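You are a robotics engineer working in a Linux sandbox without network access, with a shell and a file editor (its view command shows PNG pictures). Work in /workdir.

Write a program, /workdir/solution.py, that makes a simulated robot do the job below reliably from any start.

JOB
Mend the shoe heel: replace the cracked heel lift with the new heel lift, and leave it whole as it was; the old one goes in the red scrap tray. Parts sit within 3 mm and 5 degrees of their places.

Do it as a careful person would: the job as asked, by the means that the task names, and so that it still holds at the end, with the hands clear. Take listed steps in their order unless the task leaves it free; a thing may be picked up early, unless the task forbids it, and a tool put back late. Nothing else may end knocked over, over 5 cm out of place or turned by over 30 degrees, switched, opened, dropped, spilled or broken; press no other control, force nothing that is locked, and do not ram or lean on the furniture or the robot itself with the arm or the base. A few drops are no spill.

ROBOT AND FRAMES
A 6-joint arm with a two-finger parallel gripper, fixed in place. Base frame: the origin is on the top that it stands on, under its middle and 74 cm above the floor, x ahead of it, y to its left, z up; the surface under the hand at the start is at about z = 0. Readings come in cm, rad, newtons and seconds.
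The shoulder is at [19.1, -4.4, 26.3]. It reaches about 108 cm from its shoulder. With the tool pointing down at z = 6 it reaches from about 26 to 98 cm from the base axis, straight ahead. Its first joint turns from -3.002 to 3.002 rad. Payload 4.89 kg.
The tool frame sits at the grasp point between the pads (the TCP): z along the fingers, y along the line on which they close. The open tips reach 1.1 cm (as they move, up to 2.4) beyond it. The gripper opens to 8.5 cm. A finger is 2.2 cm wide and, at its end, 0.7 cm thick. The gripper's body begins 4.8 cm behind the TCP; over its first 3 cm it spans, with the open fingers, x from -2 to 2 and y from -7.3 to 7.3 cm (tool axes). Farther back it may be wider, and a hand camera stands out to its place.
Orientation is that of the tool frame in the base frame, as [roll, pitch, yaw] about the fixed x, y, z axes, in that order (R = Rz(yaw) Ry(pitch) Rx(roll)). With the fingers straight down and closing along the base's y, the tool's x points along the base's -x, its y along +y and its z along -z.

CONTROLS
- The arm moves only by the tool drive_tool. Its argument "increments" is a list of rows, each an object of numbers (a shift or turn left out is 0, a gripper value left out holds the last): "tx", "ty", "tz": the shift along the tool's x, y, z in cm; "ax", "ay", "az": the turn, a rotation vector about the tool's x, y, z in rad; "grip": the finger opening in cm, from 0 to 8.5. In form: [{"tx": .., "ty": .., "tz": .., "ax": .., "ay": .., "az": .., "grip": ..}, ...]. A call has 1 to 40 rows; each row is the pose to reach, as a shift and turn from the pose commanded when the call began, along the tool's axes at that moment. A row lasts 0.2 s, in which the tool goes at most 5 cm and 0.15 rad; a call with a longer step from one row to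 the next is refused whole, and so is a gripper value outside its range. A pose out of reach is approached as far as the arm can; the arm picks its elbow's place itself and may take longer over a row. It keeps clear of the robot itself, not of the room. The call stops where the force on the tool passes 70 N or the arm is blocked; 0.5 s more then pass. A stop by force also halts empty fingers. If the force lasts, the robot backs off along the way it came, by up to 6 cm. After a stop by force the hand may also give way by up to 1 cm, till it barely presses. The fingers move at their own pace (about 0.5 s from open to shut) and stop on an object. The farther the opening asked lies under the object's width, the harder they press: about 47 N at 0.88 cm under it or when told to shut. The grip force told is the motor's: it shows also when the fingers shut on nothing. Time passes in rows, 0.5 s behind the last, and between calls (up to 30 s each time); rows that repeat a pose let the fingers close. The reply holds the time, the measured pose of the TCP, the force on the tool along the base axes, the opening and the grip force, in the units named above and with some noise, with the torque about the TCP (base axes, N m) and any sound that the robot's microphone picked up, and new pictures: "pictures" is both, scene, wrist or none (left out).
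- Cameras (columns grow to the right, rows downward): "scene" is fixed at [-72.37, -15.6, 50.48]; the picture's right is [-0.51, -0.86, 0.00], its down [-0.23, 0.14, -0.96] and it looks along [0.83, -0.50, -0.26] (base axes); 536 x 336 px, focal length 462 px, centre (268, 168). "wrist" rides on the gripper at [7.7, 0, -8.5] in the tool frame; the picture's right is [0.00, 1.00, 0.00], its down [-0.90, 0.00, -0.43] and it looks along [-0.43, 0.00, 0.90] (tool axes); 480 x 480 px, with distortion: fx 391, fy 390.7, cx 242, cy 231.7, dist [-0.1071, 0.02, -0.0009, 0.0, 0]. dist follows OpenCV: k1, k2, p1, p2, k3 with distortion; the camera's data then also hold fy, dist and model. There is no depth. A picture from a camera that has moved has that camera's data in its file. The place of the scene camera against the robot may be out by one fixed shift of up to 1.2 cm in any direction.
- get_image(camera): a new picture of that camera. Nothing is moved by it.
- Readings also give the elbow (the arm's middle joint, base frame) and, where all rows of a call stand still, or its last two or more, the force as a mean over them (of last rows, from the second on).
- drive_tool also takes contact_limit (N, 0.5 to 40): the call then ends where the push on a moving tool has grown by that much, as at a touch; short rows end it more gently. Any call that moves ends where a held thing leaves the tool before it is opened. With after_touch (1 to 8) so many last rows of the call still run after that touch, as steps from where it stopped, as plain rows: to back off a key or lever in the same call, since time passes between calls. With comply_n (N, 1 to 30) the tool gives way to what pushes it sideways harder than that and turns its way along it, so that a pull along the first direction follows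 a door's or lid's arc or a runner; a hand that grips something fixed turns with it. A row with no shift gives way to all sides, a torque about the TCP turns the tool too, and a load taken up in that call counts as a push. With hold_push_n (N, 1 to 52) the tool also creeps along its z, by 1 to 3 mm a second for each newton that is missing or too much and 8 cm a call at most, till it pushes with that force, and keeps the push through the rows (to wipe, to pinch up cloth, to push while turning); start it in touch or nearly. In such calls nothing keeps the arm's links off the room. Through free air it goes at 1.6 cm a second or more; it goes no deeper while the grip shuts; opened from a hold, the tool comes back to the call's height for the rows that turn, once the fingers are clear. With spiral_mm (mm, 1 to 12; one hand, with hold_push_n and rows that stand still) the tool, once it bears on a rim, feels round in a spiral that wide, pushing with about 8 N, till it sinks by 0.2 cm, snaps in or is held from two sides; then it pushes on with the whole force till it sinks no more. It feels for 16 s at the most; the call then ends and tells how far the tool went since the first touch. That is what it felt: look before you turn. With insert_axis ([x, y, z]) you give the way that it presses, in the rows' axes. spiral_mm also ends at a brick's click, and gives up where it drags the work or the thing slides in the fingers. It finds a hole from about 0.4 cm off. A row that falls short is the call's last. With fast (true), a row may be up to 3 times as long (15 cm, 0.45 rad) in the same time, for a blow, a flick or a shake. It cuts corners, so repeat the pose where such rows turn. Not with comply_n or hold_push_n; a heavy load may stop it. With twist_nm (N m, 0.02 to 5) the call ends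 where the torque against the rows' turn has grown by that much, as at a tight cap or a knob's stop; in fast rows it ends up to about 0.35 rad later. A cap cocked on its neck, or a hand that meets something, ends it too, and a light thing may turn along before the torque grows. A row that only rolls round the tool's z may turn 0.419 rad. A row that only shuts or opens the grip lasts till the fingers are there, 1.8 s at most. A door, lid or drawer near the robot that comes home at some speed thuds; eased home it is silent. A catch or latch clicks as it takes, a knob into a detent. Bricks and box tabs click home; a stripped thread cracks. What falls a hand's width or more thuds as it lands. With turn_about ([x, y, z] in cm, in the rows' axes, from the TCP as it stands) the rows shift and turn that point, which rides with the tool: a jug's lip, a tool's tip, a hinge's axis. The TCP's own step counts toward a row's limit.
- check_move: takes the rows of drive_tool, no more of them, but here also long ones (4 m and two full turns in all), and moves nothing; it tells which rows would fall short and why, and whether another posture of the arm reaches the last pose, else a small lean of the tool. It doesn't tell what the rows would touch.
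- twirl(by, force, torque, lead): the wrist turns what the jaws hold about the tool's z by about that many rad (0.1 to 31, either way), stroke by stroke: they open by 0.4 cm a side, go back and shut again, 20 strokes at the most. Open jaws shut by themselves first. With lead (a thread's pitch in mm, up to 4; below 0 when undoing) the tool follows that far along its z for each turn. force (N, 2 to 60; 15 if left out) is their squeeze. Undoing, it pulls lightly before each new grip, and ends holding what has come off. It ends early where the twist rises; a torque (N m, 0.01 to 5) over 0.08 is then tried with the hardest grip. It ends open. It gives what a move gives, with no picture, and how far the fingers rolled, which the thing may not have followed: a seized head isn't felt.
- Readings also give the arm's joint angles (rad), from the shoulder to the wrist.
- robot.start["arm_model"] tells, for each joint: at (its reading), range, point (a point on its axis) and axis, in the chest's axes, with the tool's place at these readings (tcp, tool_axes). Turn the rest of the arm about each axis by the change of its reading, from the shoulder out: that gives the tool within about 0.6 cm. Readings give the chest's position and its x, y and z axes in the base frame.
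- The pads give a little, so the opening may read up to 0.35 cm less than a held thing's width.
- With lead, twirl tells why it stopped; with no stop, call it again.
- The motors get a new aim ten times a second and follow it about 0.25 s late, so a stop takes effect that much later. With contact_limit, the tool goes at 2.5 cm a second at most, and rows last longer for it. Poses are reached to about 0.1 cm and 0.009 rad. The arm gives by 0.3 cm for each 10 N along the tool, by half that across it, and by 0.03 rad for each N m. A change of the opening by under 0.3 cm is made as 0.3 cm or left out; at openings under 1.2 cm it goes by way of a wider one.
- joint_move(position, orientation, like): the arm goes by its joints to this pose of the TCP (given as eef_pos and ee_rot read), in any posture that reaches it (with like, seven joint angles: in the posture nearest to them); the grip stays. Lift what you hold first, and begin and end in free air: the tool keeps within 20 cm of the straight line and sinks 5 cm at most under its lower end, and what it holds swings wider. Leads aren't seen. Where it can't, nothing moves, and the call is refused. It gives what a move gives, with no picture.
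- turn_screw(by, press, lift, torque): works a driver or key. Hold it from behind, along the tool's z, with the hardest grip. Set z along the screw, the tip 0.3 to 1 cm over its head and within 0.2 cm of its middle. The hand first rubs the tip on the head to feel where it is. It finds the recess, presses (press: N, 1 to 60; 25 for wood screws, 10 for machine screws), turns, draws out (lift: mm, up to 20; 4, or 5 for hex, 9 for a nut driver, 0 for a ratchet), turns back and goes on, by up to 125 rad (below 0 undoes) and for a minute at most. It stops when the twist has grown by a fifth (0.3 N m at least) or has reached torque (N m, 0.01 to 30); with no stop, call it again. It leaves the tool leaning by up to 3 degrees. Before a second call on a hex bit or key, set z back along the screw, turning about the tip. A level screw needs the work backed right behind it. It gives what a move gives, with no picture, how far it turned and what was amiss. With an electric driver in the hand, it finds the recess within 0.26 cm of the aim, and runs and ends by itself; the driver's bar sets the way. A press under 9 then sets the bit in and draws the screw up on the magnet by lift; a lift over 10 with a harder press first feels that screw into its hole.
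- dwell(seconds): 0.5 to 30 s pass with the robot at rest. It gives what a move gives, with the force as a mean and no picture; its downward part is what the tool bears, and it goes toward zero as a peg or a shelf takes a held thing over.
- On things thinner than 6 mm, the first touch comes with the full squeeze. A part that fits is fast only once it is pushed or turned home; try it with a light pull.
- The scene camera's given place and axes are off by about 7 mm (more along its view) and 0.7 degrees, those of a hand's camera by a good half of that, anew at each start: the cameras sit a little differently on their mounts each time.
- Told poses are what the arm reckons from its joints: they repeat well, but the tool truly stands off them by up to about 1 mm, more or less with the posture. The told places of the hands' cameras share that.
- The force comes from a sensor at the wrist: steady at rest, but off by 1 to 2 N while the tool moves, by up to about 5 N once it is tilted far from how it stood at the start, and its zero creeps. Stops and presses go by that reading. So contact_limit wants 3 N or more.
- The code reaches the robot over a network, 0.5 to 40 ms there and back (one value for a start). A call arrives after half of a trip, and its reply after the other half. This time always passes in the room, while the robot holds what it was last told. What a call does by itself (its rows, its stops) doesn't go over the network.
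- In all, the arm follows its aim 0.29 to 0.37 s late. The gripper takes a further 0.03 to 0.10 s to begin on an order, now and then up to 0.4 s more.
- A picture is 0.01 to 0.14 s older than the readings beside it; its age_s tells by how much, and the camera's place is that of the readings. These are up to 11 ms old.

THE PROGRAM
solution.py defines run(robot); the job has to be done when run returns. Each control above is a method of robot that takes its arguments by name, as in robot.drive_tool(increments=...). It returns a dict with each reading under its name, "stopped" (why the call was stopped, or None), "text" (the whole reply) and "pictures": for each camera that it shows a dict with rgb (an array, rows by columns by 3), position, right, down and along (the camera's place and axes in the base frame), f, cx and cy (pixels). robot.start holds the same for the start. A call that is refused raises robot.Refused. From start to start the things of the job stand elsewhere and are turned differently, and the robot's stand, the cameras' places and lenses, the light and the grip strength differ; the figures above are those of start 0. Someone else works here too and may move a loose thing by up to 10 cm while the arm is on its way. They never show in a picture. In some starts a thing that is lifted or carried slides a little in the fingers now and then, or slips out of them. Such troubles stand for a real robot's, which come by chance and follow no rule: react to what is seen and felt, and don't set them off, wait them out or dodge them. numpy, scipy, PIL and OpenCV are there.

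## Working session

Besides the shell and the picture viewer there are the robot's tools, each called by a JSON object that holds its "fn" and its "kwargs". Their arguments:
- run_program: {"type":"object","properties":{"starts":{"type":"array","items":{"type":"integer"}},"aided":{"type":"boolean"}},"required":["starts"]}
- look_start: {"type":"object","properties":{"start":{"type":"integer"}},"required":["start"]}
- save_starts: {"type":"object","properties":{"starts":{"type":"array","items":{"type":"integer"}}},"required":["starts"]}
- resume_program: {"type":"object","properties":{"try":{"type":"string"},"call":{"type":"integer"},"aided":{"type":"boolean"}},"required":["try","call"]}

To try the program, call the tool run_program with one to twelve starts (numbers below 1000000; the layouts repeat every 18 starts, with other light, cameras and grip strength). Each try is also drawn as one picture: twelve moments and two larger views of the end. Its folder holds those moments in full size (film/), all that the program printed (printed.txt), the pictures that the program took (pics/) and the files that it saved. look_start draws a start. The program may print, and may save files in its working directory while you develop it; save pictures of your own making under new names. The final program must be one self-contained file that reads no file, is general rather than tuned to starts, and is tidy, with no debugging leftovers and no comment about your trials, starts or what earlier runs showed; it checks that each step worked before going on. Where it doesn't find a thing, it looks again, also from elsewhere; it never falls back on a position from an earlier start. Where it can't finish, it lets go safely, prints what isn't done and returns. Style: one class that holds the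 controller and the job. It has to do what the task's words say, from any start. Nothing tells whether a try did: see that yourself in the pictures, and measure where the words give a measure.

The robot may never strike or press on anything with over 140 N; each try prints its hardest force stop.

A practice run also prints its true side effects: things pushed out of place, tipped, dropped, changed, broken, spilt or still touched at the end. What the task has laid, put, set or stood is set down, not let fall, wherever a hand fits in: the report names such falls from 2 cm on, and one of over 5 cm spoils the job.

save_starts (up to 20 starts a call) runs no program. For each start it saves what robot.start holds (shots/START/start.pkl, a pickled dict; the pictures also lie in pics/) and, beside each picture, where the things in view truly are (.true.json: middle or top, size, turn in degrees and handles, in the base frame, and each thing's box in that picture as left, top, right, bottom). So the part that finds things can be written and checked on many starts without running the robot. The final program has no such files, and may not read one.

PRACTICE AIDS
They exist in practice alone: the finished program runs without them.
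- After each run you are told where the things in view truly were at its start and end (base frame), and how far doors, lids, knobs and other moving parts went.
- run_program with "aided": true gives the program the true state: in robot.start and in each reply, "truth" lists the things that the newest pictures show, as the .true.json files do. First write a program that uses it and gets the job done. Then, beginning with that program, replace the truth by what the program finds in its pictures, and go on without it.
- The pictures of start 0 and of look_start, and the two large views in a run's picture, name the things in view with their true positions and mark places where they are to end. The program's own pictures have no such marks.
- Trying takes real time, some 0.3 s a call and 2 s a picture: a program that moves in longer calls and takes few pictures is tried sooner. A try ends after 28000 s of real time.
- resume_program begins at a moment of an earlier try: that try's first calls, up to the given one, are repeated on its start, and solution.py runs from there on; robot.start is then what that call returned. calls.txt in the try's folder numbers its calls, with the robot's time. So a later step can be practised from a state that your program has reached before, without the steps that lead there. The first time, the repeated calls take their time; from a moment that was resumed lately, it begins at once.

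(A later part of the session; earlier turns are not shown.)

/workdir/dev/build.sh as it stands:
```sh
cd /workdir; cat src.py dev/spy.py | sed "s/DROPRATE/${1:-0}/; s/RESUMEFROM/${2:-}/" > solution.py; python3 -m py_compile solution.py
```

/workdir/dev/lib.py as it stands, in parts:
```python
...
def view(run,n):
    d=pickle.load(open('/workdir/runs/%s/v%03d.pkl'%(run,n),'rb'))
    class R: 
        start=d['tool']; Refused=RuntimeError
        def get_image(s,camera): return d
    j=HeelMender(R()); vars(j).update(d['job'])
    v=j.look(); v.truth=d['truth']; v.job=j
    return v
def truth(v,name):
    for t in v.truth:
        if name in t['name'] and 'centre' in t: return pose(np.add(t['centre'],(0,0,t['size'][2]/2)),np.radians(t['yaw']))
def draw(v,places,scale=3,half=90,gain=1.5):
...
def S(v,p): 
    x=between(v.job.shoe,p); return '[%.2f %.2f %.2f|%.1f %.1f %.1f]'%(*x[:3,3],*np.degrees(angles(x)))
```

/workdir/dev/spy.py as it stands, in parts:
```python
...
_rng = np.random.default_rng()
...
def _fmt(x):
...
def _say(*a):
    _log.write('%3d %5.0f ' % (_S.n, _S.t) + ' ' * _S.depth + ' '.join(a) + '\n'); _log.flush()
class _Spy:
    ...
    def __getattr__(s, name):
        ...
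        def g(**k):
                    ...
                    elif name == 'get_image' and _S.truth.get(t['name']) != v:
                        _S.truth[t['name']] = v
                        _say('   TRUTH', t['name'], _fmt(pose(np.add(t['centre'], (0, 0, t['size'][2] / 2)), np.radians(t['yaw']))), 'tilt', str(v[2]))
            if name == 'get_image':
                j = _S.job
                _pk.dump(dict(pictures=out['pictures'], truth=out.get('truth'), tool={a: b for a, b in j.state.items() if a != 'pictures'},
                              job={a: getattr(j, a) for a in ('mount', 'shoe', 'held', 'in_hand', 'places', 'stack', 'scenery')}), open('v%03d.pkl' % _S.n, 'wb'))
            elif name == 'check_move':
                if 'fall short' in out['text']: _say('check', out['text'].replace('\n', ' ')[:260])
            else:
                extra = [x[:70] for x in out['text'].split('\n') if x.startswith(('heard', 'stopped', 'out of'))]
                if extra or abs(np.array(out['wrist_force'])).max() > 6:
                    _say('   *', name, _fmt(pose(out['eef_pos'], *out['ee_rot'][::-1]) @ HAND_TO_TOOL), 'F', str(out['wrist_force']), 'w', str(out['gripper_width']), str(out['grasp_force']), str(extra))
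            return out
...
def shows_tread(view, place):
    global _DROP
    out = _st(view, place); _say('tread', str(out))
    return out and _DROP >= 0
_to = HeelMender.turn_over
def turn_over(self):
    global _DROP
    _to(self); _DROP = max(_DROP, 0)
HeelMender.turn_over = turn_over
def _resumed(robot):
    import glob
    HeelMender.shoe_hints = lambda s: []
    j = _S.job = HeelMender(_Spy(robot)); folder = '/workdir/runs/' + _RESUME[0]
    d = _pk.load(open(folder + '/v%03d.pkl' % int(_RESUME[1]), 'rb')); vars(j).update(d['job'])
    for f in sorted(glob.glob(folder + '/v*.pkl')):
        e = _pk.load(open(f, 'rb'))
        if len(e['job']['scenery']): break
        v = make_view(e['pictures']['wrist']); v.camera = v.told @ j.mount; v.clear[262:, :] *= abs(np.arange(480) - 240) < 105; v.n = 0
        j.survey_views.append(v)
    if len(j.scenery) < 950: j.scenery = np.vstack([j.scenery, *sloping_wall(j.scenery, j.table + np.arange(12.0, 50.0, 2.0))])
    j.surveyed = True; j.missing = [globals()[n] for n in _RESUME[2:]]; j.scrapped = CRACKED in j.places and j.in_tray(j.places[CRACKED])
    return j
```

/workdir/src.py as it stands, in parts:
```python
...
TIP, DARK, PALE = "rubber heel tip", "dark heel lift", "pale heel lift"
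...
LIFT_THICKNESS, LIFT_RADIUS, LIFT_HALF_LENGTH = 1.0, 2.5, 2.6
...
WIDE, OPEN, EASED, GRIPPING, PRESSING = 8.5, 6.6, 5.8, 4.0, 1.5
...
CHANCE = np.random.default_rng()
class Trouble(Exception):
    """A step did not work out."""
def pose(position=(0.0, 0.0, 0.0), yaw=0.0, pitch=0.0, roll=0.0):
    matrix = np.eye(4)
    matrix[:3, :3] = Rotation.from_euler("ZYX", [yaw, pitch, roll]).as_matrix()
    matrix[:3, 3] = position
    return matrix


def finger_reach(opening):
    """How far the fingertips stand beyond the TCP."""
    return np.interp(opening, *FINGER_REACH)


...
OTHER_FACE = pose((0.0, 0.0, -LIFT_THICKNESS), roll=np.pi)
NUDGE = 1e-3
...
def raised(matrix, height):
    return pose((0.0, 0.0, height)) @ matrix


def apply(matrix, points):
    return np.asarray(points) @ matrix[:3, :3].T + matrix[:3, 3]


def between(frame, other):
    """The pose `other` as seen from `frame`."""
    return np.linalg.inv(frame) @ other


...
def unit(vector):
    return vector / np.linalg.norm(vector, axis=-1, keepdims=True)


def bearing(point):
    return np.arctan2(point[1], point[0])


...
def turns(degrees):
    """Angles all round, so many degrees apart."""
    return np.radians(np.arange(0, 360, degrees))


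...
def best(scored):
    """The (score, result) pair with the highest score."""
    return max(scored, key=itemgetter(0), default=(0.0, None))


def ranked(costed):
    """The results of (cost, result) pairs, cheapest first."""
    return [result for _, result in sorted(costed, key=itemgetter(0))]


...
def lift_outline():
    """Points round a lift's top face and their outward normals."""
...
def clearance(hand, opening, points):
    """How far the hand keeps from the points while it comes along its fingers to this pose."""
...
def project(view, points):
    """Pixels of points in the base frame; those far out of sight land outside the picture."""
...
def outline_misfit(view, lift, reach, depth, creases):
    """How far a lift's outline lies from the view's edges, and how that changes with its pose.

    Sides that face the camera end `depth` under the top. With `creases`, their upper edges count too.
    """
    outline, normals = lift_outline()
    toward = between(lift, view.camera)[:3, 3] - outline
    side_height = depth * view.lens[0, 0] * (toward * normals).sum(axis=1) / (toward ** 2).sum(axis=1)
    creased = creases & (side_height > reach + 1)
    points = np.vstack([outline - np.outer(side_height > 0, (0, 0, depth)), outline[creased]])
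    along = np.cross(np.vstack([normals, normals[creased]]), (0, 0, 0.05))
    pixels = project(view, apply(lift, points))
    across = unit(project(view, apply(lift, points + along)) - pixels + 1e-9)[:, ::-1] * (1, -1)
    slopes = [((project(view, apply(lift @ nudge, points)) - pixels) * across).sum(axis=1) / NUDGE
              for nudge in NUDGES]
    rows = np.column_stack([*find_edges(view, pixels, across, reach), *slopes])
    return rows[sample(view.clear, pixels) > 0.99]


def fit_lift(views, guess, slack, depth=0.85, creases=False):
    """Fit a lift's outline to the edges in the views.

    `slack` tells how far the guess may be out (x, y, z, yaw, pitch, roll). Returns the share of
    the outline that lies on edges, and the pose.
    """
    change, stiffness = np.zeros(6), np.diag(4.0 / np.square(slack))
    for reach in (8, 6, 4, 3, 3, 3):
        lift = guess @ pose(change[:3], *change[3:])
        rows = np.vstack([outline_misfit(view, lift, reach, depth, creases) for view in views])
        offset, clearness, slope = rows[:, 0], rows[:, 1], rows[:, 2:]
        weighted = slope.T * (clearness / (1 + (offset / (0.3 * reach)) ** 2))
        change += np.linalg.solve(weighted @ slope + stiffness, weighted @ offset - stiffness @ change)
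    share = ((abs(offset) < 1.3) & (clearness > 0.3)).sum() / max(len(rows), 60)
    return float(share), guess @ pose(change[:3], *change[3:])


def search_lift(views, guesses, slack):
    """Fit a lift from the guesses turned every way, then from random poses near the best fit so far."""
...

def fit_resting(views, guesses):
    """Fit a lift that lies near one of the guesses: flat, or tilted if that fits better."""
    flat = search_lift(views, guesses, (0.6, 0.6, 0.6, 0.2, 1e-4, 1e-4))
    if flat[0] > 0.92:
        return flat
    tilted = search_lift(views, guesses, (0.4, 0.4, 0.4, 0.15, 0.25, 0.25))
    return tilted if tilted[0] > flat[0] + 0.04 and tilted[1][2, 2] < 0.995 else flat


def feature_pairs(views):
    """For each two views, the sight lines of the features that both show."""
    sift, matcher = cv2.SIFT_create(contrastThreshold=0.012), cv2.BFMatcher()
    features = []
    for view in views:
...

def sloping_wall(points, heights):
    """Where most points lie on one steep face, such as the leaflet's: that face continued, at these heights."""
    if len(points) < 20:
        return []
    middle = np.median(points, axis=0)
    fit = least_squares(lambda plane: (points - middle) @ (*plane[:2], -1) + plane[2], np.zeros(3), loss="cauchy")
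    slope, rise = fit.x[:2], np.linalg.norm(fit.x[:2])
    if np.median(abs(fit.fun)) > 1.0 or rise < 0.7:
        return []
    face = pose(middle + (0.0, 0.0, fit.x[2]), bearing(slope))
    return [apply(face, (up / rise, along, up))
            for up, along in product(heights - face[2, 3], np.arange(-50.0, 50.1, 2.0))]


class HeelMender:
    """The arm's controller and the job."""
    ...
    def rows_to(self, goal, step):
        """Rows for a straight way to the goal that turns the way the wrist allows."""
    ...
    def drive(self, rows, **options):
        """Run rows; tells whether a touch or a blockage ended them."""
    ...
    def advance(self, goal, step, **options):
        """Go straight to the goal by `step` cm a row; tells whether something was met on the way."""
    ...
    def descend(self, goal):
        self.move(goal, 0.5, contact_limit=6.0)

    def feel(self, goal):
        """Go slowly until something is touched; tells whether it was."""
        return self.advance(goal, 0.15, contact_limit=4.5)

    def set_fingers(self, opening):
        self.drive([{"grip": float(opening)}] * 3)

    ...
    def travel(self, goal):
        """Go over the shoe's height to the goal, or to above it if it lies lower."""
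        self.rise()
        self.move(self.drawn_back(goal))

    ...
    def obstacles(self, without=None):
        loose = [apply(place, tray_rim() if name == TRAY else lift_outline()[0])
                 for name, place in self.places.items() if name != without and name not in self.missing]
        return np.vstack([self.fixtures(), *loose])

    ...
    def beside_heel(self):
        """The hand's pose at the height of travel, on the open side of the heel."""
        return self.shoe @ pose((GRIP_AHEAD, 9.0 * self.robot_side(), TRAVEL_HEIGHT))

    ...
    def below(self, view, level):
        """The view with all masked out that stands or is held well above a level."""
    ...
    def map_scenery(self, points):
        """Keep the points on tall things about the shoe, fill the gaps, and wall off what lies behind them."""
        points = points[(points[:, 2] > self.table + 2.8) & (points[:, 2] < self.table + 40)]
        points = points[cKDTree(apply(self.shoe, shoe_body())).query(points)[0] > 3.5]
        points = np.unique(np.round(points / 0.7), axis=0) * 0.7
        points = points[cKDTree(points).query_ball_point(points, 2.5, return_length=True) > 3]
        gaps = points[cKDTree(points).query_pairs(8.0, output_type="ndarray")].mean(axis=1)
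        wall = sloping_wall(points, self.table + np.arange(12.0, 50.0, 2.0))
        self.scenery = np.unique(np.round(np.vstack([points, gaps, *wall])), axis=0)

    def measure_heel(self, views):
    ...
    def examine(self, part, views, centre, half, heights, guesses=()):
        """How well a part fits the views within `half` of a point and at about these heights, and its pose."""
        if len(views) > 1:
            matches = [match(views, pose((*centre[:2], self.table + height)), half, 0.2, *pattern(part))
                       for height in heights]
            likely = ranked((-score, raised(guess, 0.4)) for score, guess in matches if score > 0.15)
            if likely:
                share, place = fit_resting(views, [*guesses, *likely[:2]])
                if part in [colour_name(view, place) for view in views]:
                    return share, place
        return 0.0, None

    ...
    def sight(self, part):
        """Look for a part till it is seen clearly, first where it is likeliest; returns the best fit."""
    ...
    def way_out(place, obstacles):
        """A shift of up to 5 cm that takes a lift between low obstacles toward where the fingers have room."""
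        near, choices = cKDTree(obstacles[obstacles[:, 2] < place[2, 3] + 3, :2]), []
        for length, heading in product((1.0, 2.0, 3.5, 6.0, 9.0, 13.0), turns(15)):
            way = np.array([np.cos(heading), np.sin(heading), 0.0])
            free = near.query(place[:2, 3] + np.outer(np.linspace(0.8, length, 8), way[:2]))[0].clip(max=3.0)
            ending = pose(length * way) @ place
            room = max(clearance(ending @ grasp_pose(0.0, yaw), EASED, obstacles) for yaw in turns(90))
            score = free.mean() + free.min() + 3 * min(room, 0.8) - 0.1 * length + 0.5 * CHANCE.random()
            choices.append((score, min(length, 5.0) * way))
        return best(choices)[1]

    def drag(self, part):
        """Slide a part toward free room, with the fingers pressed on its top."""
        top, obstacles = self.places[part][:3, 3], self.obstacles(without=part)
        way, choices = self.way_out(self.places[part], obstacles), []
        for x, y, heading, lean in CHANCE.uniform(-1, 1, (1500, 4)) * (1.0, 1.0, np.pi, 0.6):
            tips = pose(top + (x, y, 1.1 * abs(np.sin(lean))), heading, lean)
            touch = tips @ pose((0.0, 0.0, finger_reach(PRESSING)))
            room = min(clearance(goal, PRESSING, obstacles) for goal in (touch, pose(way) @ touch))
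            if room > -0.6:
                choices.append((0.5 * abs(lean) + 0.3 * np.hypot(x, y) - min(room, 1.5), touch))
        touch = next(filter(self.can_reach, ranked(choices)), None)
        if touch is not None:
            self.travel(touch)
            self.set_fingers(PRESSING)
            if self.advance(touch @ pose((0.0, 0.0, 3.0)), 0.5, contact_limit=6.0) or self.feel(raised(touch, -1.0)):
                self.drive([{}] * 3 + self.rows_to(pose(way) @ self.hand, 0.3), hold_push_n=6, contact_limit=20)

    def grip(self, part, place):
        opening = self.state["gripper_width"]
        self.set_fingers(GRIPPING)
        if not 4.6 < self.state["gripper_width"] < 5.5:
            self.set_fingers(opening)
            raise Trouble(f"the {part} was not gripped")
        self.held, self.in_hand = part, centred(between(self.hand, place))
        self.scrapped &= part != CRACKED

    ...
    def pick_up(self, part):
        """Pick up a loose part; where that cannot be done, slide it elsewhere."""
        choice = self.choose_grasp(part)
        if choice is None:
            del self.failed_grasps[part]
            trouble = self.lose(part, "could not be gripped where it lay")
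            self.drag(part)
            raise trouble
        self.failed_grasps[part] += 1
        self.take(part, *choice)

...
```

{"fn": "resume_program", "kwargs": {"try": "022_start54", "call": 96, "aided": true}}

```text
start 54: the program ran to its end; ended at 1837 s after 3179 calls; force stops 0; side effects: none; picture: runs/024_start54/film.png
truly, at the start (base frame, cm): new heel lift middle [23.6, -54.1, 0.5], turned 148.0 degrees; pale heel lift middle [30.9, -60.9, 13.3], turned -90.0 degrees; dark heel lift middle [30.9, -60.9, 14.3], turned -90.0 degrees; black rubber heel tip middle [30.9, -60.9, 15.3], turned -90.0 degrees; cracked heel lift middle [30.9, -60.9, 12.3], turned -90.0 degrees; heel scrap top [20.4, -78.0, 0.4], turned -90.0 degrees; letter l type middle [37.5, -22.3, 2.0], turned -90.0 degrees; letter s type middle [32.1, -27.7, 2.0], turned -90.0 degrees; leaflet middle [51.5, -60.3, 13.3], turned -74.0 degrees; blank type space middle [32.1, -22.3, 1.8], turned -90.0 degrees; type board middle [29.4, -25.0, 0.6], turned -90.0 degrees
truly, at the end (base frame, cm): new heel lift middle [30.9, -60.9, 12.3], turned -90.0 degrees; pale heel lift middle [30.9, -60.9, 13.3], turned -90.0 degrees; dark heel lift middle [30.9, -60.9, 14.3], turned -90.0 degrees; black rubber heel tip middle [30.9, -60.9, 15.3], turned -90.0 degrees; cracked heel lift middle [19.7, -78.1, 0.9], turned -30.0 degrees; heel scrap top [20.4, -78.0, 0.4], turned -90.0 degrees; red scrap tray middle [20.4, -78.0, 1.2], turned -90.0 degrees; leaflet middle [51.5, -60.3, 13.3], turned -74.0 degrees
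Setback: the dark heel lift could not be gripped where it lay.
Setback: the dark heel lift could not be gripped where it lay.
Setback: the dark heel lift could not be gripped where it lay.
Setback: the dark heel lift could not be gripped where it lay.
Setback: the dark heel lift could not be gripped where it lay.
Setback: the dark heel lift was not found.
Setback: the dark heel lift could not be gripped where it lay.
The heel is mended and the cracked lift lies in the scrap tray.
```

```bash
cd /workdir; grep -E "TRUTH dark| place |\* drive|RAISED.*pick_up|pick_up RAISED|PATH|rest " runs/024_start54/log.txt | awk '$1<3050' | cut -c1-130 | head -60; grep " check " runs/024_start54/log.txt | sed 's/.*(row [0-9]: //; s/[;(].*//' | sort | uniq -c
```

```text
  4   158      TRUTH dark heel lift S[-5.17 -12.48 3.04|-52.7 -0.0 0.0] tilt 90
 25   185    rest (view19, view22, view25) -> (0.36, S[-5.05 -12.39 3.08|128.2 -0.8 16.1])
 55   228    rest (view49, view52, view55) -> (0.62, S[-12.50 9.86 1.50|-74.2 0.0 -0.0])
235   297    rest (view229, view232, view235) -> (0.31, S[-4.05 -12.02 2.37|-145.8 -0.0 -0.0])
409   339 place S[-5.05 -12.39 3.08|128.2 -0.8 16.1] ['cracked heel lift', 'pale heel lift']
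414   362 pick_up RAISED Trouble('the dark heel lift could not be gripped where it lay')
480   426    rest (view474, view477, view480) -> (0.39, S[-5.31 -12.53 3.57|124.3 8.0 17.6])
492   446    rest (view486, view489, view492) -> (0.60, S[-5.51 -12.83 2.62|150.3 87.8 -66.3])
492   446 place S[-5.51 -12.83 2.62|150.3 87.8 -66.3] ['cracked heel lift', 'pale heel lift']
497   475      * drive_tool S[-5.41 -12.94 7.49|118.3 -1.7 -0.2] F [0.0, -0.1, 0.8] w 1.48 0.2 ['stopped in row 8: the force on th
498   478 pick_up RAISED Trouble('the dark heel lift could not be gripped where it lay')
503   484      TRUTH dark heel lift S[-5.17 -13.28 3.04|-52.7 -0.0 0.0] tilt 90
542   530    rest (view536, view539, view542) -> (0.83, S[-0.02 0.00 13.75|-0.2 -0.0 0.0])
554   547    rest (view548, view551, view554) -> (0.38, S[-3.26 -12.67 0.30|-142.9 0.0 -0.0])
566   568    rest (view560, view563, view566) -> (0.52, S[-4.77 -11.35 -1.44|-102.8 -49.2 -47.0])
578   589    rest (view572, view575, view578) -> (0.42, S[-3.49 -12.40 1.84|-155.6 -33.1 24.3])
1095   686 place S[-4.77 -11.35 1.00|-102.8 0.0 0.0] ['cracked heel lift', 'pale heel lift']
1108   716       * drive_tool S[-17.23 -12.01 2.41|-0.2 -0.0 -0.1] F [-0.3, 0.4, 1.0] w 5.0 35.5 ['stopped in row 15: the force on
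1130   764       * drive_tool S[17.60 -10.49 2.87|60.3 -0.1 -0.1] F [-0.4, 0.0, 0.6] w 5.0 34.8 ['stopped in row 16: the force on 
1136   772 place S[17.13 -10.38 2.40|-179.7 0.0 -0.0] []
1148   784    rest (view1140, view1143, view1148) -> (0.83, S[17.24 -11.13 1.39|60.2 -0.0 -0.0])
1148   784 place S[17.24 -11.13 1.39|60.2 -0.0 -0.0] []
1165   826       * drive_tool S[-9.31 -21.35 2.62|-134.8 -28.6 0.1] F [0.1, 1.1, -0.1] w 5.18 38.5 ['stopped in row 16: the force 
1179   872      * drive_tool S[0.65 0.00 14.17|0.1 0.4 -0.1] F [0.4, 0.9, 0.5] w 5.0 33.4 ['stopped in row 33: the force on the to
1194   905      * drive_tool S[0.70 -0.03 15.25|0.1 -1.2 -0.0] F [0.7, 0.6, -0.3] w 5.0 34.9 ['stopped in row 25: the force on the
1201   921       * drive_tool S[-4.46 -11.50 7.37|-23.8 2.7 -0.0] F [0.1, -0.3, 1.2] w 1.44 0.1 ['stopped in row 29: the force on 
1202   923  pick_up RAISED Trouble('the dark heel lift could not be gripped where it lay')
1207   929      TRUTH dark heel lift S[-5.17 -13.38 3.04|-52.7 -0.0 0.0] tilt 90
1241   975    rest (view1235, view1238, view1241) -> (0.99, S[0.00 -0.04 13.78|-0.1 -0.0 -0.0])
1262  1003    rest (view1256, view1259, view1262) -> (0.39, S[-5.18 -13.09 3.29|-93.4 -37.2 -4.7])
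1274  1025    rest (view1268, view1271, view1274) -> (0.84, S[-5.49 -13.69 2.57|-53.2 -0.5 88.8])
1274  1025 place S[-5.49 -13.69 2.57|-53.2 -0.5 88.8] ['new heel lift', 'pale heel lift']
1279  1045      * drive_tool S[-5.34 -13.86 7.50|-80.6 1.9 0.2] F [0.6, 0.3, 0.8] w 1.48 0.0 ['stopped in row 7: the force on the 
1280  1047 pick_up RAISED Trouble('the dark heel lift could not be gripped where it lay')
1285  1053      TRUTH dark heel lift S[-4.76 -13.58 3.04|-52.7 -0.0 0.0] tilt 90
1333  1090    rest (view1327, view1330, view1333) -> (0.98, S[-0.01 -0.00 13.78|-0.5 0.0 -0.0])
1342  1106    rest (view1336, view1339, view1342) -> (0.80, S[-0.01 -0.00 13.74|-0.2 0.0 0.0])
1354  1123    rest (view1348, view1351, view1354) -> (0.34, S[-3.19 -13.35 1.44|-165.9 -0.0 -0.0])
1745  1224    rest (view1739, view1742, view1745) -> (0.94, S[-12.98 9.83 1.08|-69.1 -13.2 -8.7])
1895  1248 place S[-3.19 -13.35 1.44|-165.9 -0.0 -0.0] ['new heel lift', 'pale heel lift']
1899  1265      * drive_tool S[-3.13 -13.26 7.45|-4.6 0.6 0.1] F [0.4, 1.0, 0.8] w 1.48 0.6 ['stopped in row 29: the force on the 
1900  1267 pick_up RAISED Trouble('the dark heel lift could not be gripped where it lay')
1905  1273      TRUTH dark heel lift S[-4.56 -13.78 3.04|-53.7 -0.0 0.0] tilt 90
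1962  1339    rest (view1956, view1959, view1962) -> (0.36, S[-2.66 -13.26 2.56|130.7 0.6 60.6])
2538  1517    rest (view2532, view2535, view2538) -> (0.96, S[-0.05 -0.03 13.82|-0.0 -0.0 0.0])
2559  1544    rest (view2553, view2556, view2559) -> (0.38, S[-4.38 -13.63 3.00|-78.3 -21.6 -2.2])
2598  1587    rest (view2592, view2595, view2598) -> (0.53, S[-3.95 -13.73 2.92|-48.1 45.1 -80.8])
    775 joint 3 at its end 
   1343 the arm would meet the robot's body
```

```bash
cd /workdir; cat > /tmp/a.py <<'E'
import sys; sys.path.insert(0,'dev')
from lib import *
vs=[view('024_start54',n) for n in (1739,1742,1745)]; j=vs[0].job
p=j.shoe@pose((-12.98,9.83,1.08),*np.radians([-69.1,-13.2,-8.7]))
a=np.hstack([draw(j.below(v,j.table+2),[p],2,100) for v in vs])
vs=[view('024_start54',n) for n in (19,22,25)]
p=j.shoe@pose((-5.17,-12.48,2.5),np.radians(-52.7),0,np.pi/2)@pose((0,0,0.5))
b=np.hstack([draw(j.below(v,j.table+2),[p],2,100) for v in vs])
cv2.imwrite('view/f.png',np.vstack([a,b]))
E
python3 /tmp/a.py; awk '$1==1745' runs/024_start54/log.txt | cut -c1-120
```

```text
1745  1224   look_at([ 41.47 -48.68   0.95], (view1739, view1742)) -> (view1745) 
1745  1224   examine(dark heel lift, (view1739, view1742, view1745), [ 41.47 -48.68   0.95])
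1745  1224    rest (view1739, view1742, view1745) -> (0.94, S[-12.98 9.83 1.08|-69.1 -13.2 -8.7])
1745  1224    colour [ 0.12  0.13 -0.61] None
1745  1224    colour  None
1745  1224    colour [ 0.12  0.12 -0.62] None
1745  1224   examine -> (0.00, None) (3.4s)
```

View /workdir/view/f.png

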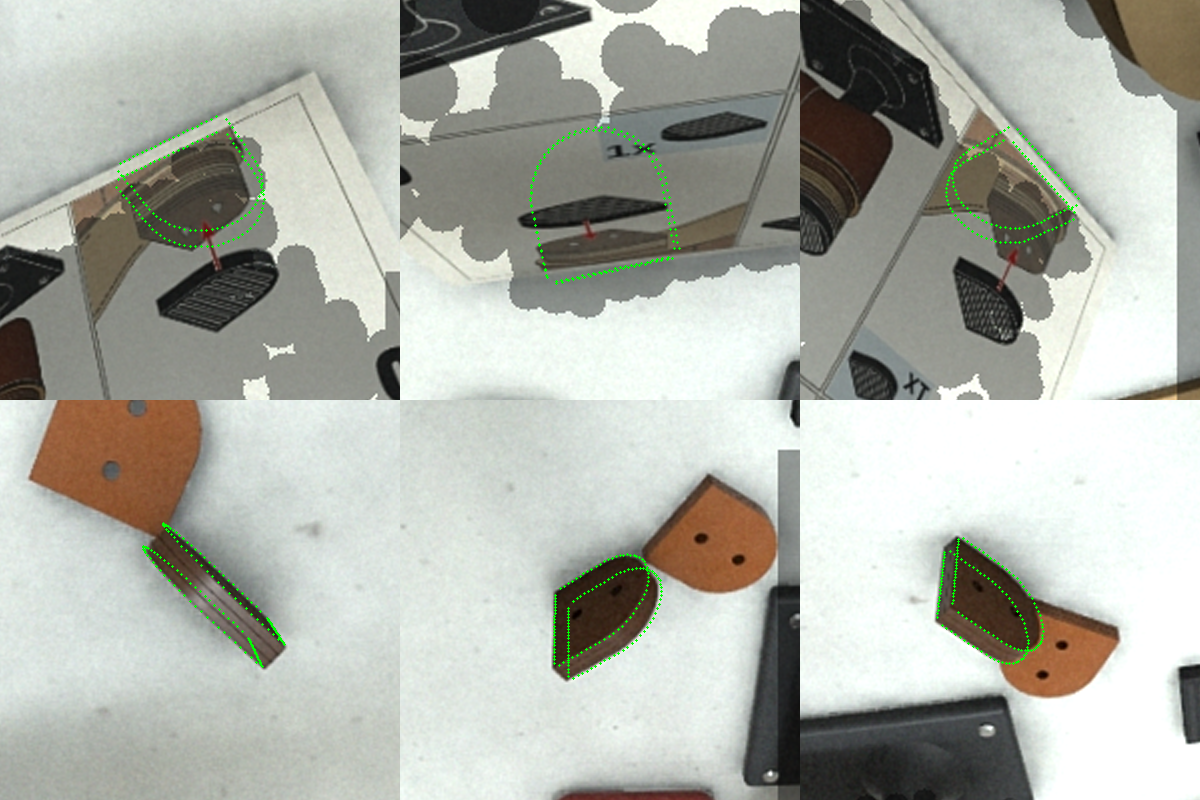

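```bash
cd /workdir; python3 - <<'E'
s=open('src.py').read()
def rep(a,b,n=1):
    global s
    assert s.count(a)==n,(a,s.count(a))
    s=s.replace(a,b)
rep('''    Sides that face the camera end `depth` under the top. With `creases`, their upper edges count too.
    """
    outline, normals = lift_outline()
    toward = between(lift, view.camera)[:3, 3] - outline
    side_height = depth * view.lens[0, 0] * (toward * normals).sum(axis=1) / (toward ** 2).sum(axis=1)
    creased = creases & (side_height > reach + 1)
    points = np.vstack([outline - np.outer(side_height > 0, (0, 0, depth)), outline[creased]])
    along = np.cross(np.vstack([normals, normals[creased]]), (0, 0, 0.05))
    pixels = project(view, apply(lift, points))
    across = unit(project(view, apply(lift, points + along)) - pixels + 1e-9)[:, ::-1] * (1, -1)
    slopes = [((project(view, apply(lift @ nudge, points)) - pixels) * across).sum(axis=1) / NUDGE
''','''    Sides that are in sight end `depth` behind the face in sight. With `creases`, their near edges count too.
    """
    outline, normals = lift_outline()
    face = np.eye(4) if between(lift, view.camera)[2, 3] > -LIFT_THICKNESS / 2 else OTHER_FACE
    toward = between(lift @ face, view.camera)[:3, 3] - outline
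    side_height = depth * view.lens[0, 0] * (toward * normals).sum(axis=1) / (toward ** 2).sum(axis=1)
    creased = creases & (side_height > reach + 1)
    points = apply(face, np.vstack([outline - np.outer(side_height > 0, (0, 0, depth)), outline[creased]]))
    along = np.cross(np.vstack([normals, normals[creased]]) @ face[:3, :3], (0, 0, 0.05))
    pixels = project(view, apply(lift, points))
    across = unit(project(view, apply(lift, points + along)) - pixels + 1e-9)[:, ::-1] * (1, -1)
    slopes = [((project(view, apply(lift @ nudge, points)) - pixels) * across).sum(axis=1) / NUDGE
''')
rep("/ max(len(rows), 60)","/ max(len(rows), 20 + 40 * len(views))")
rep('''def fit_resting(views, guesses):
    """Fit a lift that lies near one of the guesses: flat, or tilted if that fits better."""
    flat = search_lift(views, guesses, (0.6, 0.6, 0.6, 0.2, 1e-4, 1e-4))
    if flat[0] > 0.92:
        return flat
    tilted = search_lift(views, guesses, (0.4, 0.4, 0.4, 0.15, 0.25, 0.25))
    return tilted if tilted[0] > flat[0] + 0.04 and tilted[1][2, 2] < 0.995 else flat
''','''def fit_resting(views, guesses):
    """Fit a lift that rests near one of the guesses: flat, or else tilted or on edge if that fits better."""
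    found = search_lift(views, guesses, (0.6, 0.6, 0.6, 0.2, 1e-4, 1e-4))
    if found[0] < 0.92:
        tilted = search_lift(views, guesses, (0.4, 0.4, 0.4, 0.15, 0.25, 0.25))
        if tilted[0] > found[0] + 0.04 and tilted[1][2, 2] < 0.995:
            found = tilted
    if found[0] < 0.65:
        on_edge = [pose(guesses[0][:3, 3], yaw, np.pi / 2) for yaw in turns(30)]
        found = best([found, search_lift(views, on_edge, (0.7, 0.7, 0.7, 0.3, 0.2, 0.2))])
    share, place = found
    return share, place @ OTHER_FACE if place[2, 2] < 0 else place
''')
rep("[*guesses, *likely[:2]]","[*likely[:2], *guesses]")
rep('''def sloping_wall(points, heights):
    """Where most points lie on one steep face, such as the leaflet's: that face continued, at these heights."""
''','''def sloping_wall(points, table):
    """Where most points lie on one steep face, such as the leaflet's: that face down to the table, and a
    wall that continues it upward and to both sides."""
''')
rep('''    face = pose(middle + (0.0, 0.0, fit.x[2]), bearing(slope))
    return [apply(face, (up / rise, along, up))
            for up, along in product(heights - face[2, 3], np.arange(-50.0, 50.1, 2.0))]
''','''    foot = pose(middle + (0.0, 0.0, fit.x[2]), bearing(slope))
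    foot = foot @ pose((table - foot[2, 3]) * np.array([1 / rise, 0.0, 1.0]))
    seen = apply(np.linalg.inv(foot), points[abs(fit.fun) < 1.0])[:, 1]
    return [apply(foot, (up / rise, along, up))
            for up, along in product(np.arange(0.5, 50.0, 2.0), np.arange(-50.0, 50.1, 2.0))
            if up > 12 or seen.min() - 2 < along < seen.max() + 2]
''')
rep('''        wall = sloping_wall(points, self.table + np.arange(12.0, 50.0, 2.0))
        self.scenery = np.unique(np.round(np.vstack([points, gaps, *wall])), axis=0)
''','''        self.scenery = np.unique(np.round(np.vstack([points, gaps, *sloping_wall(points, self.table)])), axis=0)
''')
rep("- 0.1 * length + 0.5","- 0.1 * abs(length - 3.5) + 0.5")
a=s.index("    def drag"); b=s.index("    def grip(self")
s=s[:a]+'''    def begin_stroke(self, point, way, obstacles):
        """Bring the shut fingers to above a point, with room for a stroke from there; returns their pose at it."""
        choices = []
        for x, y, heading, lean in CHANCE.uniform(-1, 1, (1500, 4)) * (1.0, 1.0, np.pi, 0.6):
            tips = pose(point + (x, y, 1.1 * abs(np.sin(lean))), heading, lean)
            touch = tips @ pose((0.0, 0.0, finger_reach(PRESSING)))
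            room = min(clearance(goal, PRESSING, obstacles) for goal in (touch, pose(way) @ touch))
            if room > -0.6:
                choices.append((0.5 * abs(lean) + 0.3 * np.hypot(x, y) - min(room, 1.5), touch))
        touch = next(filter(self.can_reach, ranked(choices)[:40]), None)
        if touch is None:
            raise Trouble("the fingers have no room to shift a loose part")
        self.travel(touch)
        self.set_fingers(PRESSING)
        return touch

    def drag(self, place, obstacles):
        """Slide a lift toward free room, with the fingers pressed on its top."""
        way = self.way_out(place, obstacles)
        touch = self.begin_stroke(place[:3, 3], way, obstacles)
        if self.advance(touch @ pose((0.0, 0.0, 3.0)), 0.5, contact_limit=6.0) or self.feel(raised(touch, -1.0)):
            self.drive([{}] * 3 + self.rows_to(pose(way) @ self.hand, 0.3), hold_push_n=6, contact_limit=20)

    def topple(self, place, obstacles):
        """Push over a lift that stands on its edge."""
        way = 7.0 * CHANCE.choice((-1, 1)) * unit(place[:3, 2] * (1, 1, 0))
        self.descend(self.begin_stroke(raised(place, 1.0)[:3, 3] - 0.65 * way, way, obstacles))
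        self.advance(pose(way) @ self.hand, 0.5, contact_limit=6.0)

'''+s[b:]
rep('''            self.drag(part)
''','''            shift = self.topple if self.places[part][2, 2] < 0.25 else self.drag
            shift(self.places[part], self.obstacles(without=part))
''')
open('src.py','w').write(s)
d=open('dev/spy.py').read()
d=d.replace("j.table + np.arange(12.0, 50.0, 2.0)","j.table")
d=d.replace("if 'fall short' in out['text']: _say('check', out['text'].replace('\\n', ' ')[:260])","if 'fall short' in out['text']: _say('check', out['text'].replace('\\n', ' ')[17:90])")
open('dev/spy.py','w').write(d)
E
cat > /tmp/a.py <<'E'
import sys,time,re; sys.path.insert(0,'dev')
from lib import *
L=open('runs/024_start54/log.txt').read().split('\n')
for l in L:
    m=re.search(r'examine\(dark heel lift, \(view(\d+), view(\d+), view(\d+)\), \[(.*)\]',l)
    if not m: continue
    c=np.array(m[4].split(),float)
    vs=[view('024_start54',int(m[i])) for i in (1,2,3)]; j=vs[0].job; t=next((truth(v,'dark') for v in vs if truth(v,'dark') is not None),None)
    if t is None or c[2]>5 or np.linalg.norm(c[:2]-t[:2,3])>5: continue
    t0=time.time(); vs=[j.below(v,c[2]+1) for v in vs]
    sh,p=j.examine(DARK,vs,c,2.5,np.arange(0.5,3.6,0.5))
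    print(m[1],'true',S(vs[0],t),'->','%.2f'%sh,None if p is None else S(vs[0],p)+' nz %.2f'%p[2,2],'%.1fs'%(time.time()-t0))
E
python3 /tmp/a.py 2>&1 | grep -v Warn
```

```text
19 true [-5.17 -12.48 3.04|-52.7 -0.0 0.0] -> 0.86 [-4.72 -12.31 2.64|-52.2 0.4 -89.2] nz 0.01 14.7s
229 true [-5.17 -12.48 3.04|-52.7 -0.0 0.0] -> 0.67 [-4.67 -12.40 2.48|155.2 -88.5 62.5] nz 0.01 8.9s
474 true [-5.17 -12.48 3.04|-52.7 -0.0 0.0] -> 0.84 [-4.72 -12.30 2.62|-52.8 0.0 -89.7] nz 0.01 14.4s
486 true [-5.17 -12.48 3.04|-52.7 -0.0 0.0] -> 0.84 [-4.80 -12.21 2.64|-52.9 -0.5 -89.9] nz 0.00 9.3s
548 true [-5.17 -13.28 3.04|-52.7 -0.0 0.0] -> 0.80 [-4.78 -13.12 2.65|-53.1 -1.0 -88.4] nz 0.03 14.6s
560 true [-5.17 -13.28 3.04|-52.7 -0.0 0.0] -> 0.76 [-5.45 -13.69 2.55|-53.4 -0.2 88.5] nz 0.03 15.5s
572 true [-5.17 -13.28 3.04|-52.7 -0.0 0.0] -> 0.88 [-4.81 -13.10 2.69|-52.4 -0.2 -89.0] nz 0.02 15.8s
1256 true [-5.17 -13.38 3.04|-52.7 -0.0 0.0] -> 0.91 [-4.72 -13.15 2.63|-53.0 0.1 -89.5] nz 0.01 14.1s
1268 true [-5.17 -13.38 3.04|-52.7 -0.0 0.0] -> 0.88 [-5.53 -13.69 2.67|-53.5 -0.2 89.6] nz 0.01 9.4s
1348 true [-4.76 -13.58 3.04|-52.7 -0.0 0.0] -> 0.81 [-4.32 -13.41 2.68|-52.9 0.5 -88.8] nz 0.02 14.7s
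1956 true [-4.56 -13.78 3.04|-53.7 -0.0 0.0] -> 0.91 [-4.11 -13.53 2.63|-54.3 -0.1 -89.9] nz 0.00 19.8s
2553 true [-4.56 -13.78 3.04|-53.7 -0.0 0.0] -> 0.82 [-4.15 -13.59 2.67|-52.9 -0.1 -89.0] nz 0.02 15.9s
2592 true [-4.56 -13.78 3.04|-53.7 -0.0 0.0] -> 0.91 [-4.12 -13.55 2.66|-54.0 -0.1 -89.5] nz 0.01 16.7s
3115 true [-2.77 -12.37 1.04|-57.7 -0.0 0.0] -> 0.99 [-2.77 -12.42 0.98|-58.0 -0.0 0.0] nz 1.00 0.7s
```

```bash
cd /workdir; cat >> dev/spy.py <<'E'
_move = HeelMender.move
_tumbled = set()
def move(self, goal, *a, **k):
    if _DROP <= -2 and self.held and self.held not in _tumbled and np.allclose(goal, self.beside_heel()) and np.linalg.norm(between(self.shoe, self.hand)[:2, 3]) < 2:
        _tumbled.add(self.held)
        ang = _rng.uniform(-np.pi, 0) if _DROP == -2 else _rng.uniform(0.5, 2.6)
        off = self.shoe[:3, :3] @ (_rng.uniform(0.5, 4) * np.array([np.cos(ang) * 0.6, np.sin(ang), 0]) + (0, 0, _rng.uniform(0, 1.5)))
        _move(self, pose(off) @ self.hand)
        _say('INJECTED DROP', self.held, _fmt(self.hand))
        self.robot.drive_tool(increments=[{'grip': 5.8}] * 4); self.set_fingers(4.0)
    _move(self, goal, *a, **k)
HeelMender.move = move
E
sed -i 's/return out and _DROP >= 0/return out and _DROP != -1/; s/_to(self); _DROP = max(_DROP, 0)/_to(self); _DROP = 0 if _DROP == -1 else _DROP/' dev/spy.py; sh dev/build.sh 0 "022_start54 96 DARK"
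```

```text
(no output)
```

{"fn": "resume_program", "kwargs": {"try": "022_start54", "call": 96, "aided": true}}

```text
start 54: the program ran to its end; ended at 545 s after 200 calls; force stops 0; side effects: none; picture: runs/025_start54/film.png
truly, at the start (base frame, cm): new heel lift middle [23.6, -54.1, 0.5], turned 148.0 degrees; pale heel lift middle [30.9, -60.9, 13.3], turned -90.0 degrees; dark heel lift middle [30.9, -60.9, 14.3], turned -90.0 degrees; black rubber heel tip middle [30.9, -60.9, 15.3], turned -90.0 degrees; cracked heel lift middle [30.9, -60.9, 12.3], turned -90.0 degrees; heel scrap top [20.4, -78.0, 0.4], turned -90.0 degrees; letter l type middle [37.5, -22.3, 2.0], turned -90.0 degrees; letter s type middle [32.1, -27.7, 2.0], turned -90.0 degrees; leaflet middle [51.5, -60.3, 13.3], turned -74.0 degrees; blank type space middle [32.1, -22.3, 1.8], turned -90.0 degrees; type board middle [29.4, -25.0, 0.6], turned -90.0 degrees
truly, at the end (base frame, cm): new heel lift middle [30.9, -60.9, 12.3], turned -90.0 degrees; pale heel lift middle [30.9, -60.9, 13.3], turned -90.0 degrees; dark heel lift middle [30.9, -60.9, 14.3], turned -90.0 degrees; black rubber heel tip middle [30.9, -60.9, 15.3], turned -90.0 degrees; cracked heel lift middle [19.6, -78.0, 0.9], turned -30.0 degrees; heel scrap top [20.4, -78.0, 0.4], turned -90.0 degrees; red scrap tray middle [20.4, -78.0, 1.2], turned -90.0 degrees; leaflet middle [51.5, -60.3, 13.3], turned -74.0 degrees
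Setback: the dark heel lift could not be gripped where it lay.
The heel is mended and the cracked lift lies in the scrap tray.
```

```bash
cd /workdir; grep -E "TRUTH dark| place |\* drive|topple|stroke|PATH|rest " runs/025_start54/log.txt | cut -c1-130 | head -12; sh dev/build.sh -2
```

```text
  4   158      TRUTH dark heel lift S[-5.17 -12.48 3.04|-52.7 -0.0 0.0] tilt 90
 25   185    rest (view19, view22, view25) -> (0.86, S[-4.75 -12.30 2.62|-52.4 -0.4 -89.6])
 25   185 place S[-4.75 -12.30 2.62|-52.4 -0.4 -89.6] ['cracked heel lift', 'pale heel lift']
 25   185  topple(S[-4.75 -12.30 2.62|-52.4 -0.4 -89.6], arr(4026, 3))
 25   185   begin_stroke([ 15.83 -52.5    3.58], [ 4.24 -5.57  0.  ], arr(4026, 3))
 28   205   begin_stroke -> S[-8.28 -15.07 6.11|48.2 1.8 -0.0] (2.7s)
 35   222      TRUTH dark heel lift S[-3.08 -10.77 1.04|-56.7 -0.0 0.0] tilt 180
 41   232    rest (view35, view38, view41) -> (0.99, S[-3.04 -10.87 0.99|-57.0 -0.0 0.0])
 41   232 place S[-3.04 -10.87 1.00|-57.0 -0.0 0.0] ['cracked heel lift', 'pale heel lift']
 54   261       * drive_tool S[-17.31 -12.01 2.47|0.3 0.4 -0.3] F [0.3, -0.1, 0.5] w 5.0 36.1 ['stopped in row 16: the force on th
 76   309       * drive_tool S[17.48 -10.59 2.81|60.2 -0.4 0.1] F [-0.5, -0.3, 0.3] w 5.0 34.7 ['stopped in row 16: the force on t
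 82   317 place S[17.18 -10.47 2.40|-179.7 0.0 -0.0] []
```

{"fn": "run_program", "kwargs": {"starts": [58,59,60,61,62,69], "aided": true}}

```text
start 58: the program ran to its end; ended at 1015 s after 680 calls; force stops 0; side effects: none; picture: runs/026_start58/film.png
truly, at the start (base frame, cm): new heel lift middle [49.4, -22.2, 0.5], turned -117.0 degrees; pale heel lift middle [57.9, -28.3, 13.3], turned -45.0 degrees; dark heel lift middle [57.9, -28.3, 14.3], turned -45.0 degrees; black rubber heel tip middle [57.9, -28.3, 15.3], turned -45.0 degrees; cracked heel lift middle [57.9, -28.3, 12.3], turned -45.0 degrees; heel scrap top [62.5, -47.8, 0.4], turned -45.0 degrees; leaflet middle [72.0, -10.5, 13.3], turned -47.0 degrees; red scrap tray middle [62.5, -47.8, 1.2], turned -45.0 degrees
truly, at the end (base frame, cm): 
Setback: the rubber heel tip left the fingers.
Setback: the dark heel lift left the fingers.
Setback: the pale heel lift left the fingers.
Setback: the hand did not get where it should.
Setback: the cracked heel lift left the fingers.
Setback: the cracked heel lift could not be gripped where it lay.
The heel is mended and the cracked lift lies in the scrap tray.

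start 59: the program ran to its end; ended at 1066 s after 756 calls; force stops 0; side effects: none; picture: runs/026_start59/film.png
truly, at the start (base frame, cm): new heel lift middle [53.0, -19.0, 14.5], turned -152.0 degrees; pale heel lift middle [67.2, -33.1, 27.3], turned -135.0 degrees; dark heel lift middle [67.2, -33.1, 28.3], turned -135.0 degrees; black rubber heel tip middle [67.2, -33.1, 29.3], turned -135.0 degrees; cracked heel lift middle [67.2, -33.1, 26.3], turned -135.0 degrees; heel scrap top [47.7, -37.8, 14.4], turned -135.0 degrees
truly, at the end (base frame, cm): new heel lift middle [67.2, -33.1, 26.3], turned -135.0 degrees; pale heel lift middle [67.2, -33.1, 27.3], turned -135.0 degrees; dark heel lift middle [67.2, -33.1, 28.3], turned -135.0 degrees; black rubber heel tip middle [67.2, -33.1, 29.3], turned -135.0 degrees; cracked heel lift middle [47.7, -37.6, 14.9], turned -45.0 degrees; heel scrap top [47.7, -37.8, 14.4], turned -135.0 degrees; red scrap tray middle [47.7, -37.8, 15.2], turned -135.0 degrees; leaflet middle [76.8, -53.9, 27.3], turned -134.0 degrees
Setback: the rubber heel tip left the fingers.
Setback: the dark heel lift left the fingers.
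Setback: something was in the hand's way.
Setback: something was in the hand's way.
Setback: the pale heel lift left the fingers.
Setback: the cracked heel lift left the fingers.
Setback: the dark heel lift left the fingers.
The heel is mended and the cracked lift lies in the scrap tray.

start 60: the program ran to its end; ended at 805 s after 401 calls; force stops 0; side effects: none; picture: runs/026_start60/film.png
truly, at the start (base frame, cm): new heel lift middle [57.1, -17.0, 14.5], turned -168.0 degrees; pale heel lift middle [70.7, -29.5, 27.3], turned -135.0 degrees; dark heel lift middle [70.7, -29.5, 28.3], turned -135.0 degrees; black rubber heel tip middle [70.7, -29.5, 29.3], turned -135.0 degrees; cracked heel lift middle [70.7, -29.5, 26.3], turned -135.0 degrees; heel scrap top [51.2, -34.2, 14.4], turned -135.0 degrees
truly, at the end (base frame, cm): new heel lift middle [70.7, -29.6, 26.3], turned -135.0 degrees; pale heel lift middle [70.8, -29.5, 27.3], turned -135.0 degrees; dark heel lift middle [70.7, -29.5, 28.3], turned -135.0 degrees; black rubber heel tip middle [70.7, -29.5, 29.3], turned -135.0 degrees; cracked heel lift middle [51.0, -34.2, 14.9], turned -15.0 degrees; heel scrap top [51.2, -34.2, 14.4], turned -135.0 degrees; red scrap tray middle [51.2, -34.2, 15.2], turned -135.0 degrees; sole oil bottle middle [53.0, -82.7, 22.5], turned -132.0 degrees; leaflet middle [83.7, -44.4, 27.3], turned -147.0 degrees
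Setback: the rubber heel tip left the fingers.
Setback: the dark heel lift left the fingers.
Setback: the pale heel lift left the fingers.
Setback: the cracked heel lift left the fingers.
The heel is mended and the cracked lift lies in the scrap tray.

start 61: the program ran to its end; ended at 646 s after 341 calls; force stops 0; side effects: none; picture: runs/026_start61/film.png
truly, at the start (base frame, cm): new heel lift middle [57.1, -40.4, 14.5], turned -62.0 degrees; pale heel lift middle [67.2, -47.2, 27.3], turned -135.0 degrees; dark heel lift middle [67.2, -47.2, 28.3], turned -135.0 degrees; black rubber heel tip middle [67.2, -47.2, 29.3], turned -135.0 degrees; cracked heel lift middle [67.2, -47.2, 26.3], turned -135.0 degrees; heel scrap top [47.7, -51.9, 14.4], turned -135.0 degrees
truly, at the end (base frame, cm): new heel lift middle [67.2, -47.2, 26.3], turned -135.0 degrees; pale heel lift middle [67.2, -47.2, 27.3], turned -135.0 degrees; dark heel lift middle [67.2, -47.2, 28.3], turned -135.0 degrees; black rubber heel tip middle [67.2, -47.2, 29.3], turned -135.0 degrees; cracked heel lift middle [47.7, -51.8, 14.9], turned -45.0 degrees; heel scrap top [47.7, -51.9, 14.4], turned -135.0 degrees; red scrap tray middle [47.7, -51.9, 15.2], turned -135.0 degrees; leaflet middle [74.8, -64.8, 27.3], turned -142.0 degrees
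Setback: the rubber heel tip left the fingers.
Setback: the dark heel lift left the fingers.
Setback: the pale heel lift left the fingers.
Setback: the cracked heel lift left the fingers.
The heel is mended and the cracked lift lies in the scrap tray.

start 62: the program ran to its end; ended at 1443 s after 908 calls; force stops 0; side effects: none; picture: runs/026_start62/film.png
truly, at the start (base frame, cm): new heel lift middle [63.7, -28.2, 14.5], turned -1.0 degrees; pale heel lift middle [67.2, -40.2, 27.3], turned -135.0 degrees; dark heel lift middle [67.2, -40.2, 28.3], turned -135.0 degrees; black rubber heel tip middle [67.2, -40.2, 29.3], turned -135.0 degrees; cracked heel lift middle [67.2, -40.2, 26.3], turned -135.0 degrees; heel scrap top [47.7, -44.8, 14.4], turned -135.0 degrees
truly, at the end (base frame, cm): new heel lift middle [67.2, -40.1, 26.3], turned -135.0 degrees; pale heel lift middle [67.2, -40.2, 27.3], turned -135.0 degrees; dark heel lift middle [67.2, -40.2, 28.3], turned -135.0 degrees; black rubber heel tip middle [67.2, -40.2, 29.3], turned -135.0 degrees; cracked heel lift middle [47.7, -44.8, 14.9], turned -45.0 degrees; heel scrap top [47.7, -44.8, 14.4], turned -135.0 degrees; red scrap tray middle [47.7, -44.8, 15.2], turned -135.0 degrees; leaflet middle [76.0, -60.4, 27.3], turned -153.0 degrees
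Setback: the rubber heel tip left the fingers.
Setback: the dark heel lift left the fingers.
Setback: the pale heel lift left the fingers.
Setback: the cracked heel lift left the fingers.
Setback: the cracked heel lift could not be gripped where it lay.
Setback: a spot on the table was not free.
Setback: the fingers have no room to shift a loose part.
Setback: the rubber heel tip could not be gripped where it lay.
Setback: the hand did not get where it should.
Setback: the rubber heel tip could not be gripped where it lay.
Setback: the hand did not get where it should.
Setback: the hand did not get where it should.
Setback: the rubber heel tip could not be gripped where it lay.
Setback: the hand did not get where it should.
Setback: the rubber heel tip could not be gripped where it lay.
Setback: the rubber heel tip could not be gripped where it lay.
Setback: the rubber heel tip could not be gripped where it lay.
Setback: the rubber heel tip could not be gripped where it lay.
Setback: the hand did not get where it should.
Setback: the rubber heel tip could not be gripped where it lay.
The heel is mended and the cracked lift lies in the scrap tray.

start 69: the program ran to its end; ended at 3171 s after 2257 calls; force stops 1, the hardest at 76 N; side effects: none; picture: runs/026_start69/film.png
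truly, at the start (base frame, cm): new heel lift middle [78.1, -35.5, 14.5], turned -139.0 degrees; pale heel lift middle [67.2, -33.1, 27.3], turned -135.0 degrees; dark heel lift middle [67.2, -33.1, 28.3], turned -135.0 degrees; black rubber heel tip middle [67.2, -33.1, 29.3], turned -135.0 degrees; cracked heel lift middle [67.2, -33.1, 26.3], turned -135.0 degrees; heel scrap top [47.7, -37.8, 14.4], turned -135.0 degrees; red scrap tray middle [47.7, -37.8, 15.2], turned -135.0 degrees
truly, at the end (base frame, cm): new heel lift middle [67.2, -33.1, 26.3], turned -134.0 degrees; pale heel lift middle [67.2, -33.1, 27.3], turned -135.0 degrees; dark heel lift middle [67.2, -33.1, 28.3], turned -135.0 degrees; black rubber heel tip middle [67.2, -33.1, 29.3], turned -135.0 degrees; cracked heel lift middle [47.4, -37.8, 14.9], turned -45.0 degrees; heel scrap top [47.6, -37.8, 14.4], turned -135.0 degrees; red scrap tray middle [47.6, -37.8, 15.2], turned -135.0 degrees; sole oil bottle middle [49.4, -86.2, 22.5], turned -132.0 degrees
Setback: the rubber heel tip left the fingers.
Setback: the dark heel lift is not on top of the heel.
Setback: something was in the hand's way.
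Setback: the dark heel lift was not found.
Setback: the dark heel lift was not found.
Setback: the dark heel lift was not found.
Setback: the dark heel lift was not found.
Setback: the dark heel lift was not found.
Setback: the dark heel lift was not found.
Setback: the dark heel lift was not found.
Setback: something was in the hand's way.
Setback: the dark heel lift was not found.
Setback: something was in the hand's way.
Setback: the dark heel lift could not be gripped where it lay.
Setback: the dark heel lift left the fingers.
Setback: the pale heel lift left the fingers.
Setback: the cracked heel lift left the fingers.
Setback: the cracked heel lift could not be gripped where it lay.
Setback: the rubber heel tip could not be gripped where it lay.
The heel is mended and the cracked lift lies in the scrap tray.
```

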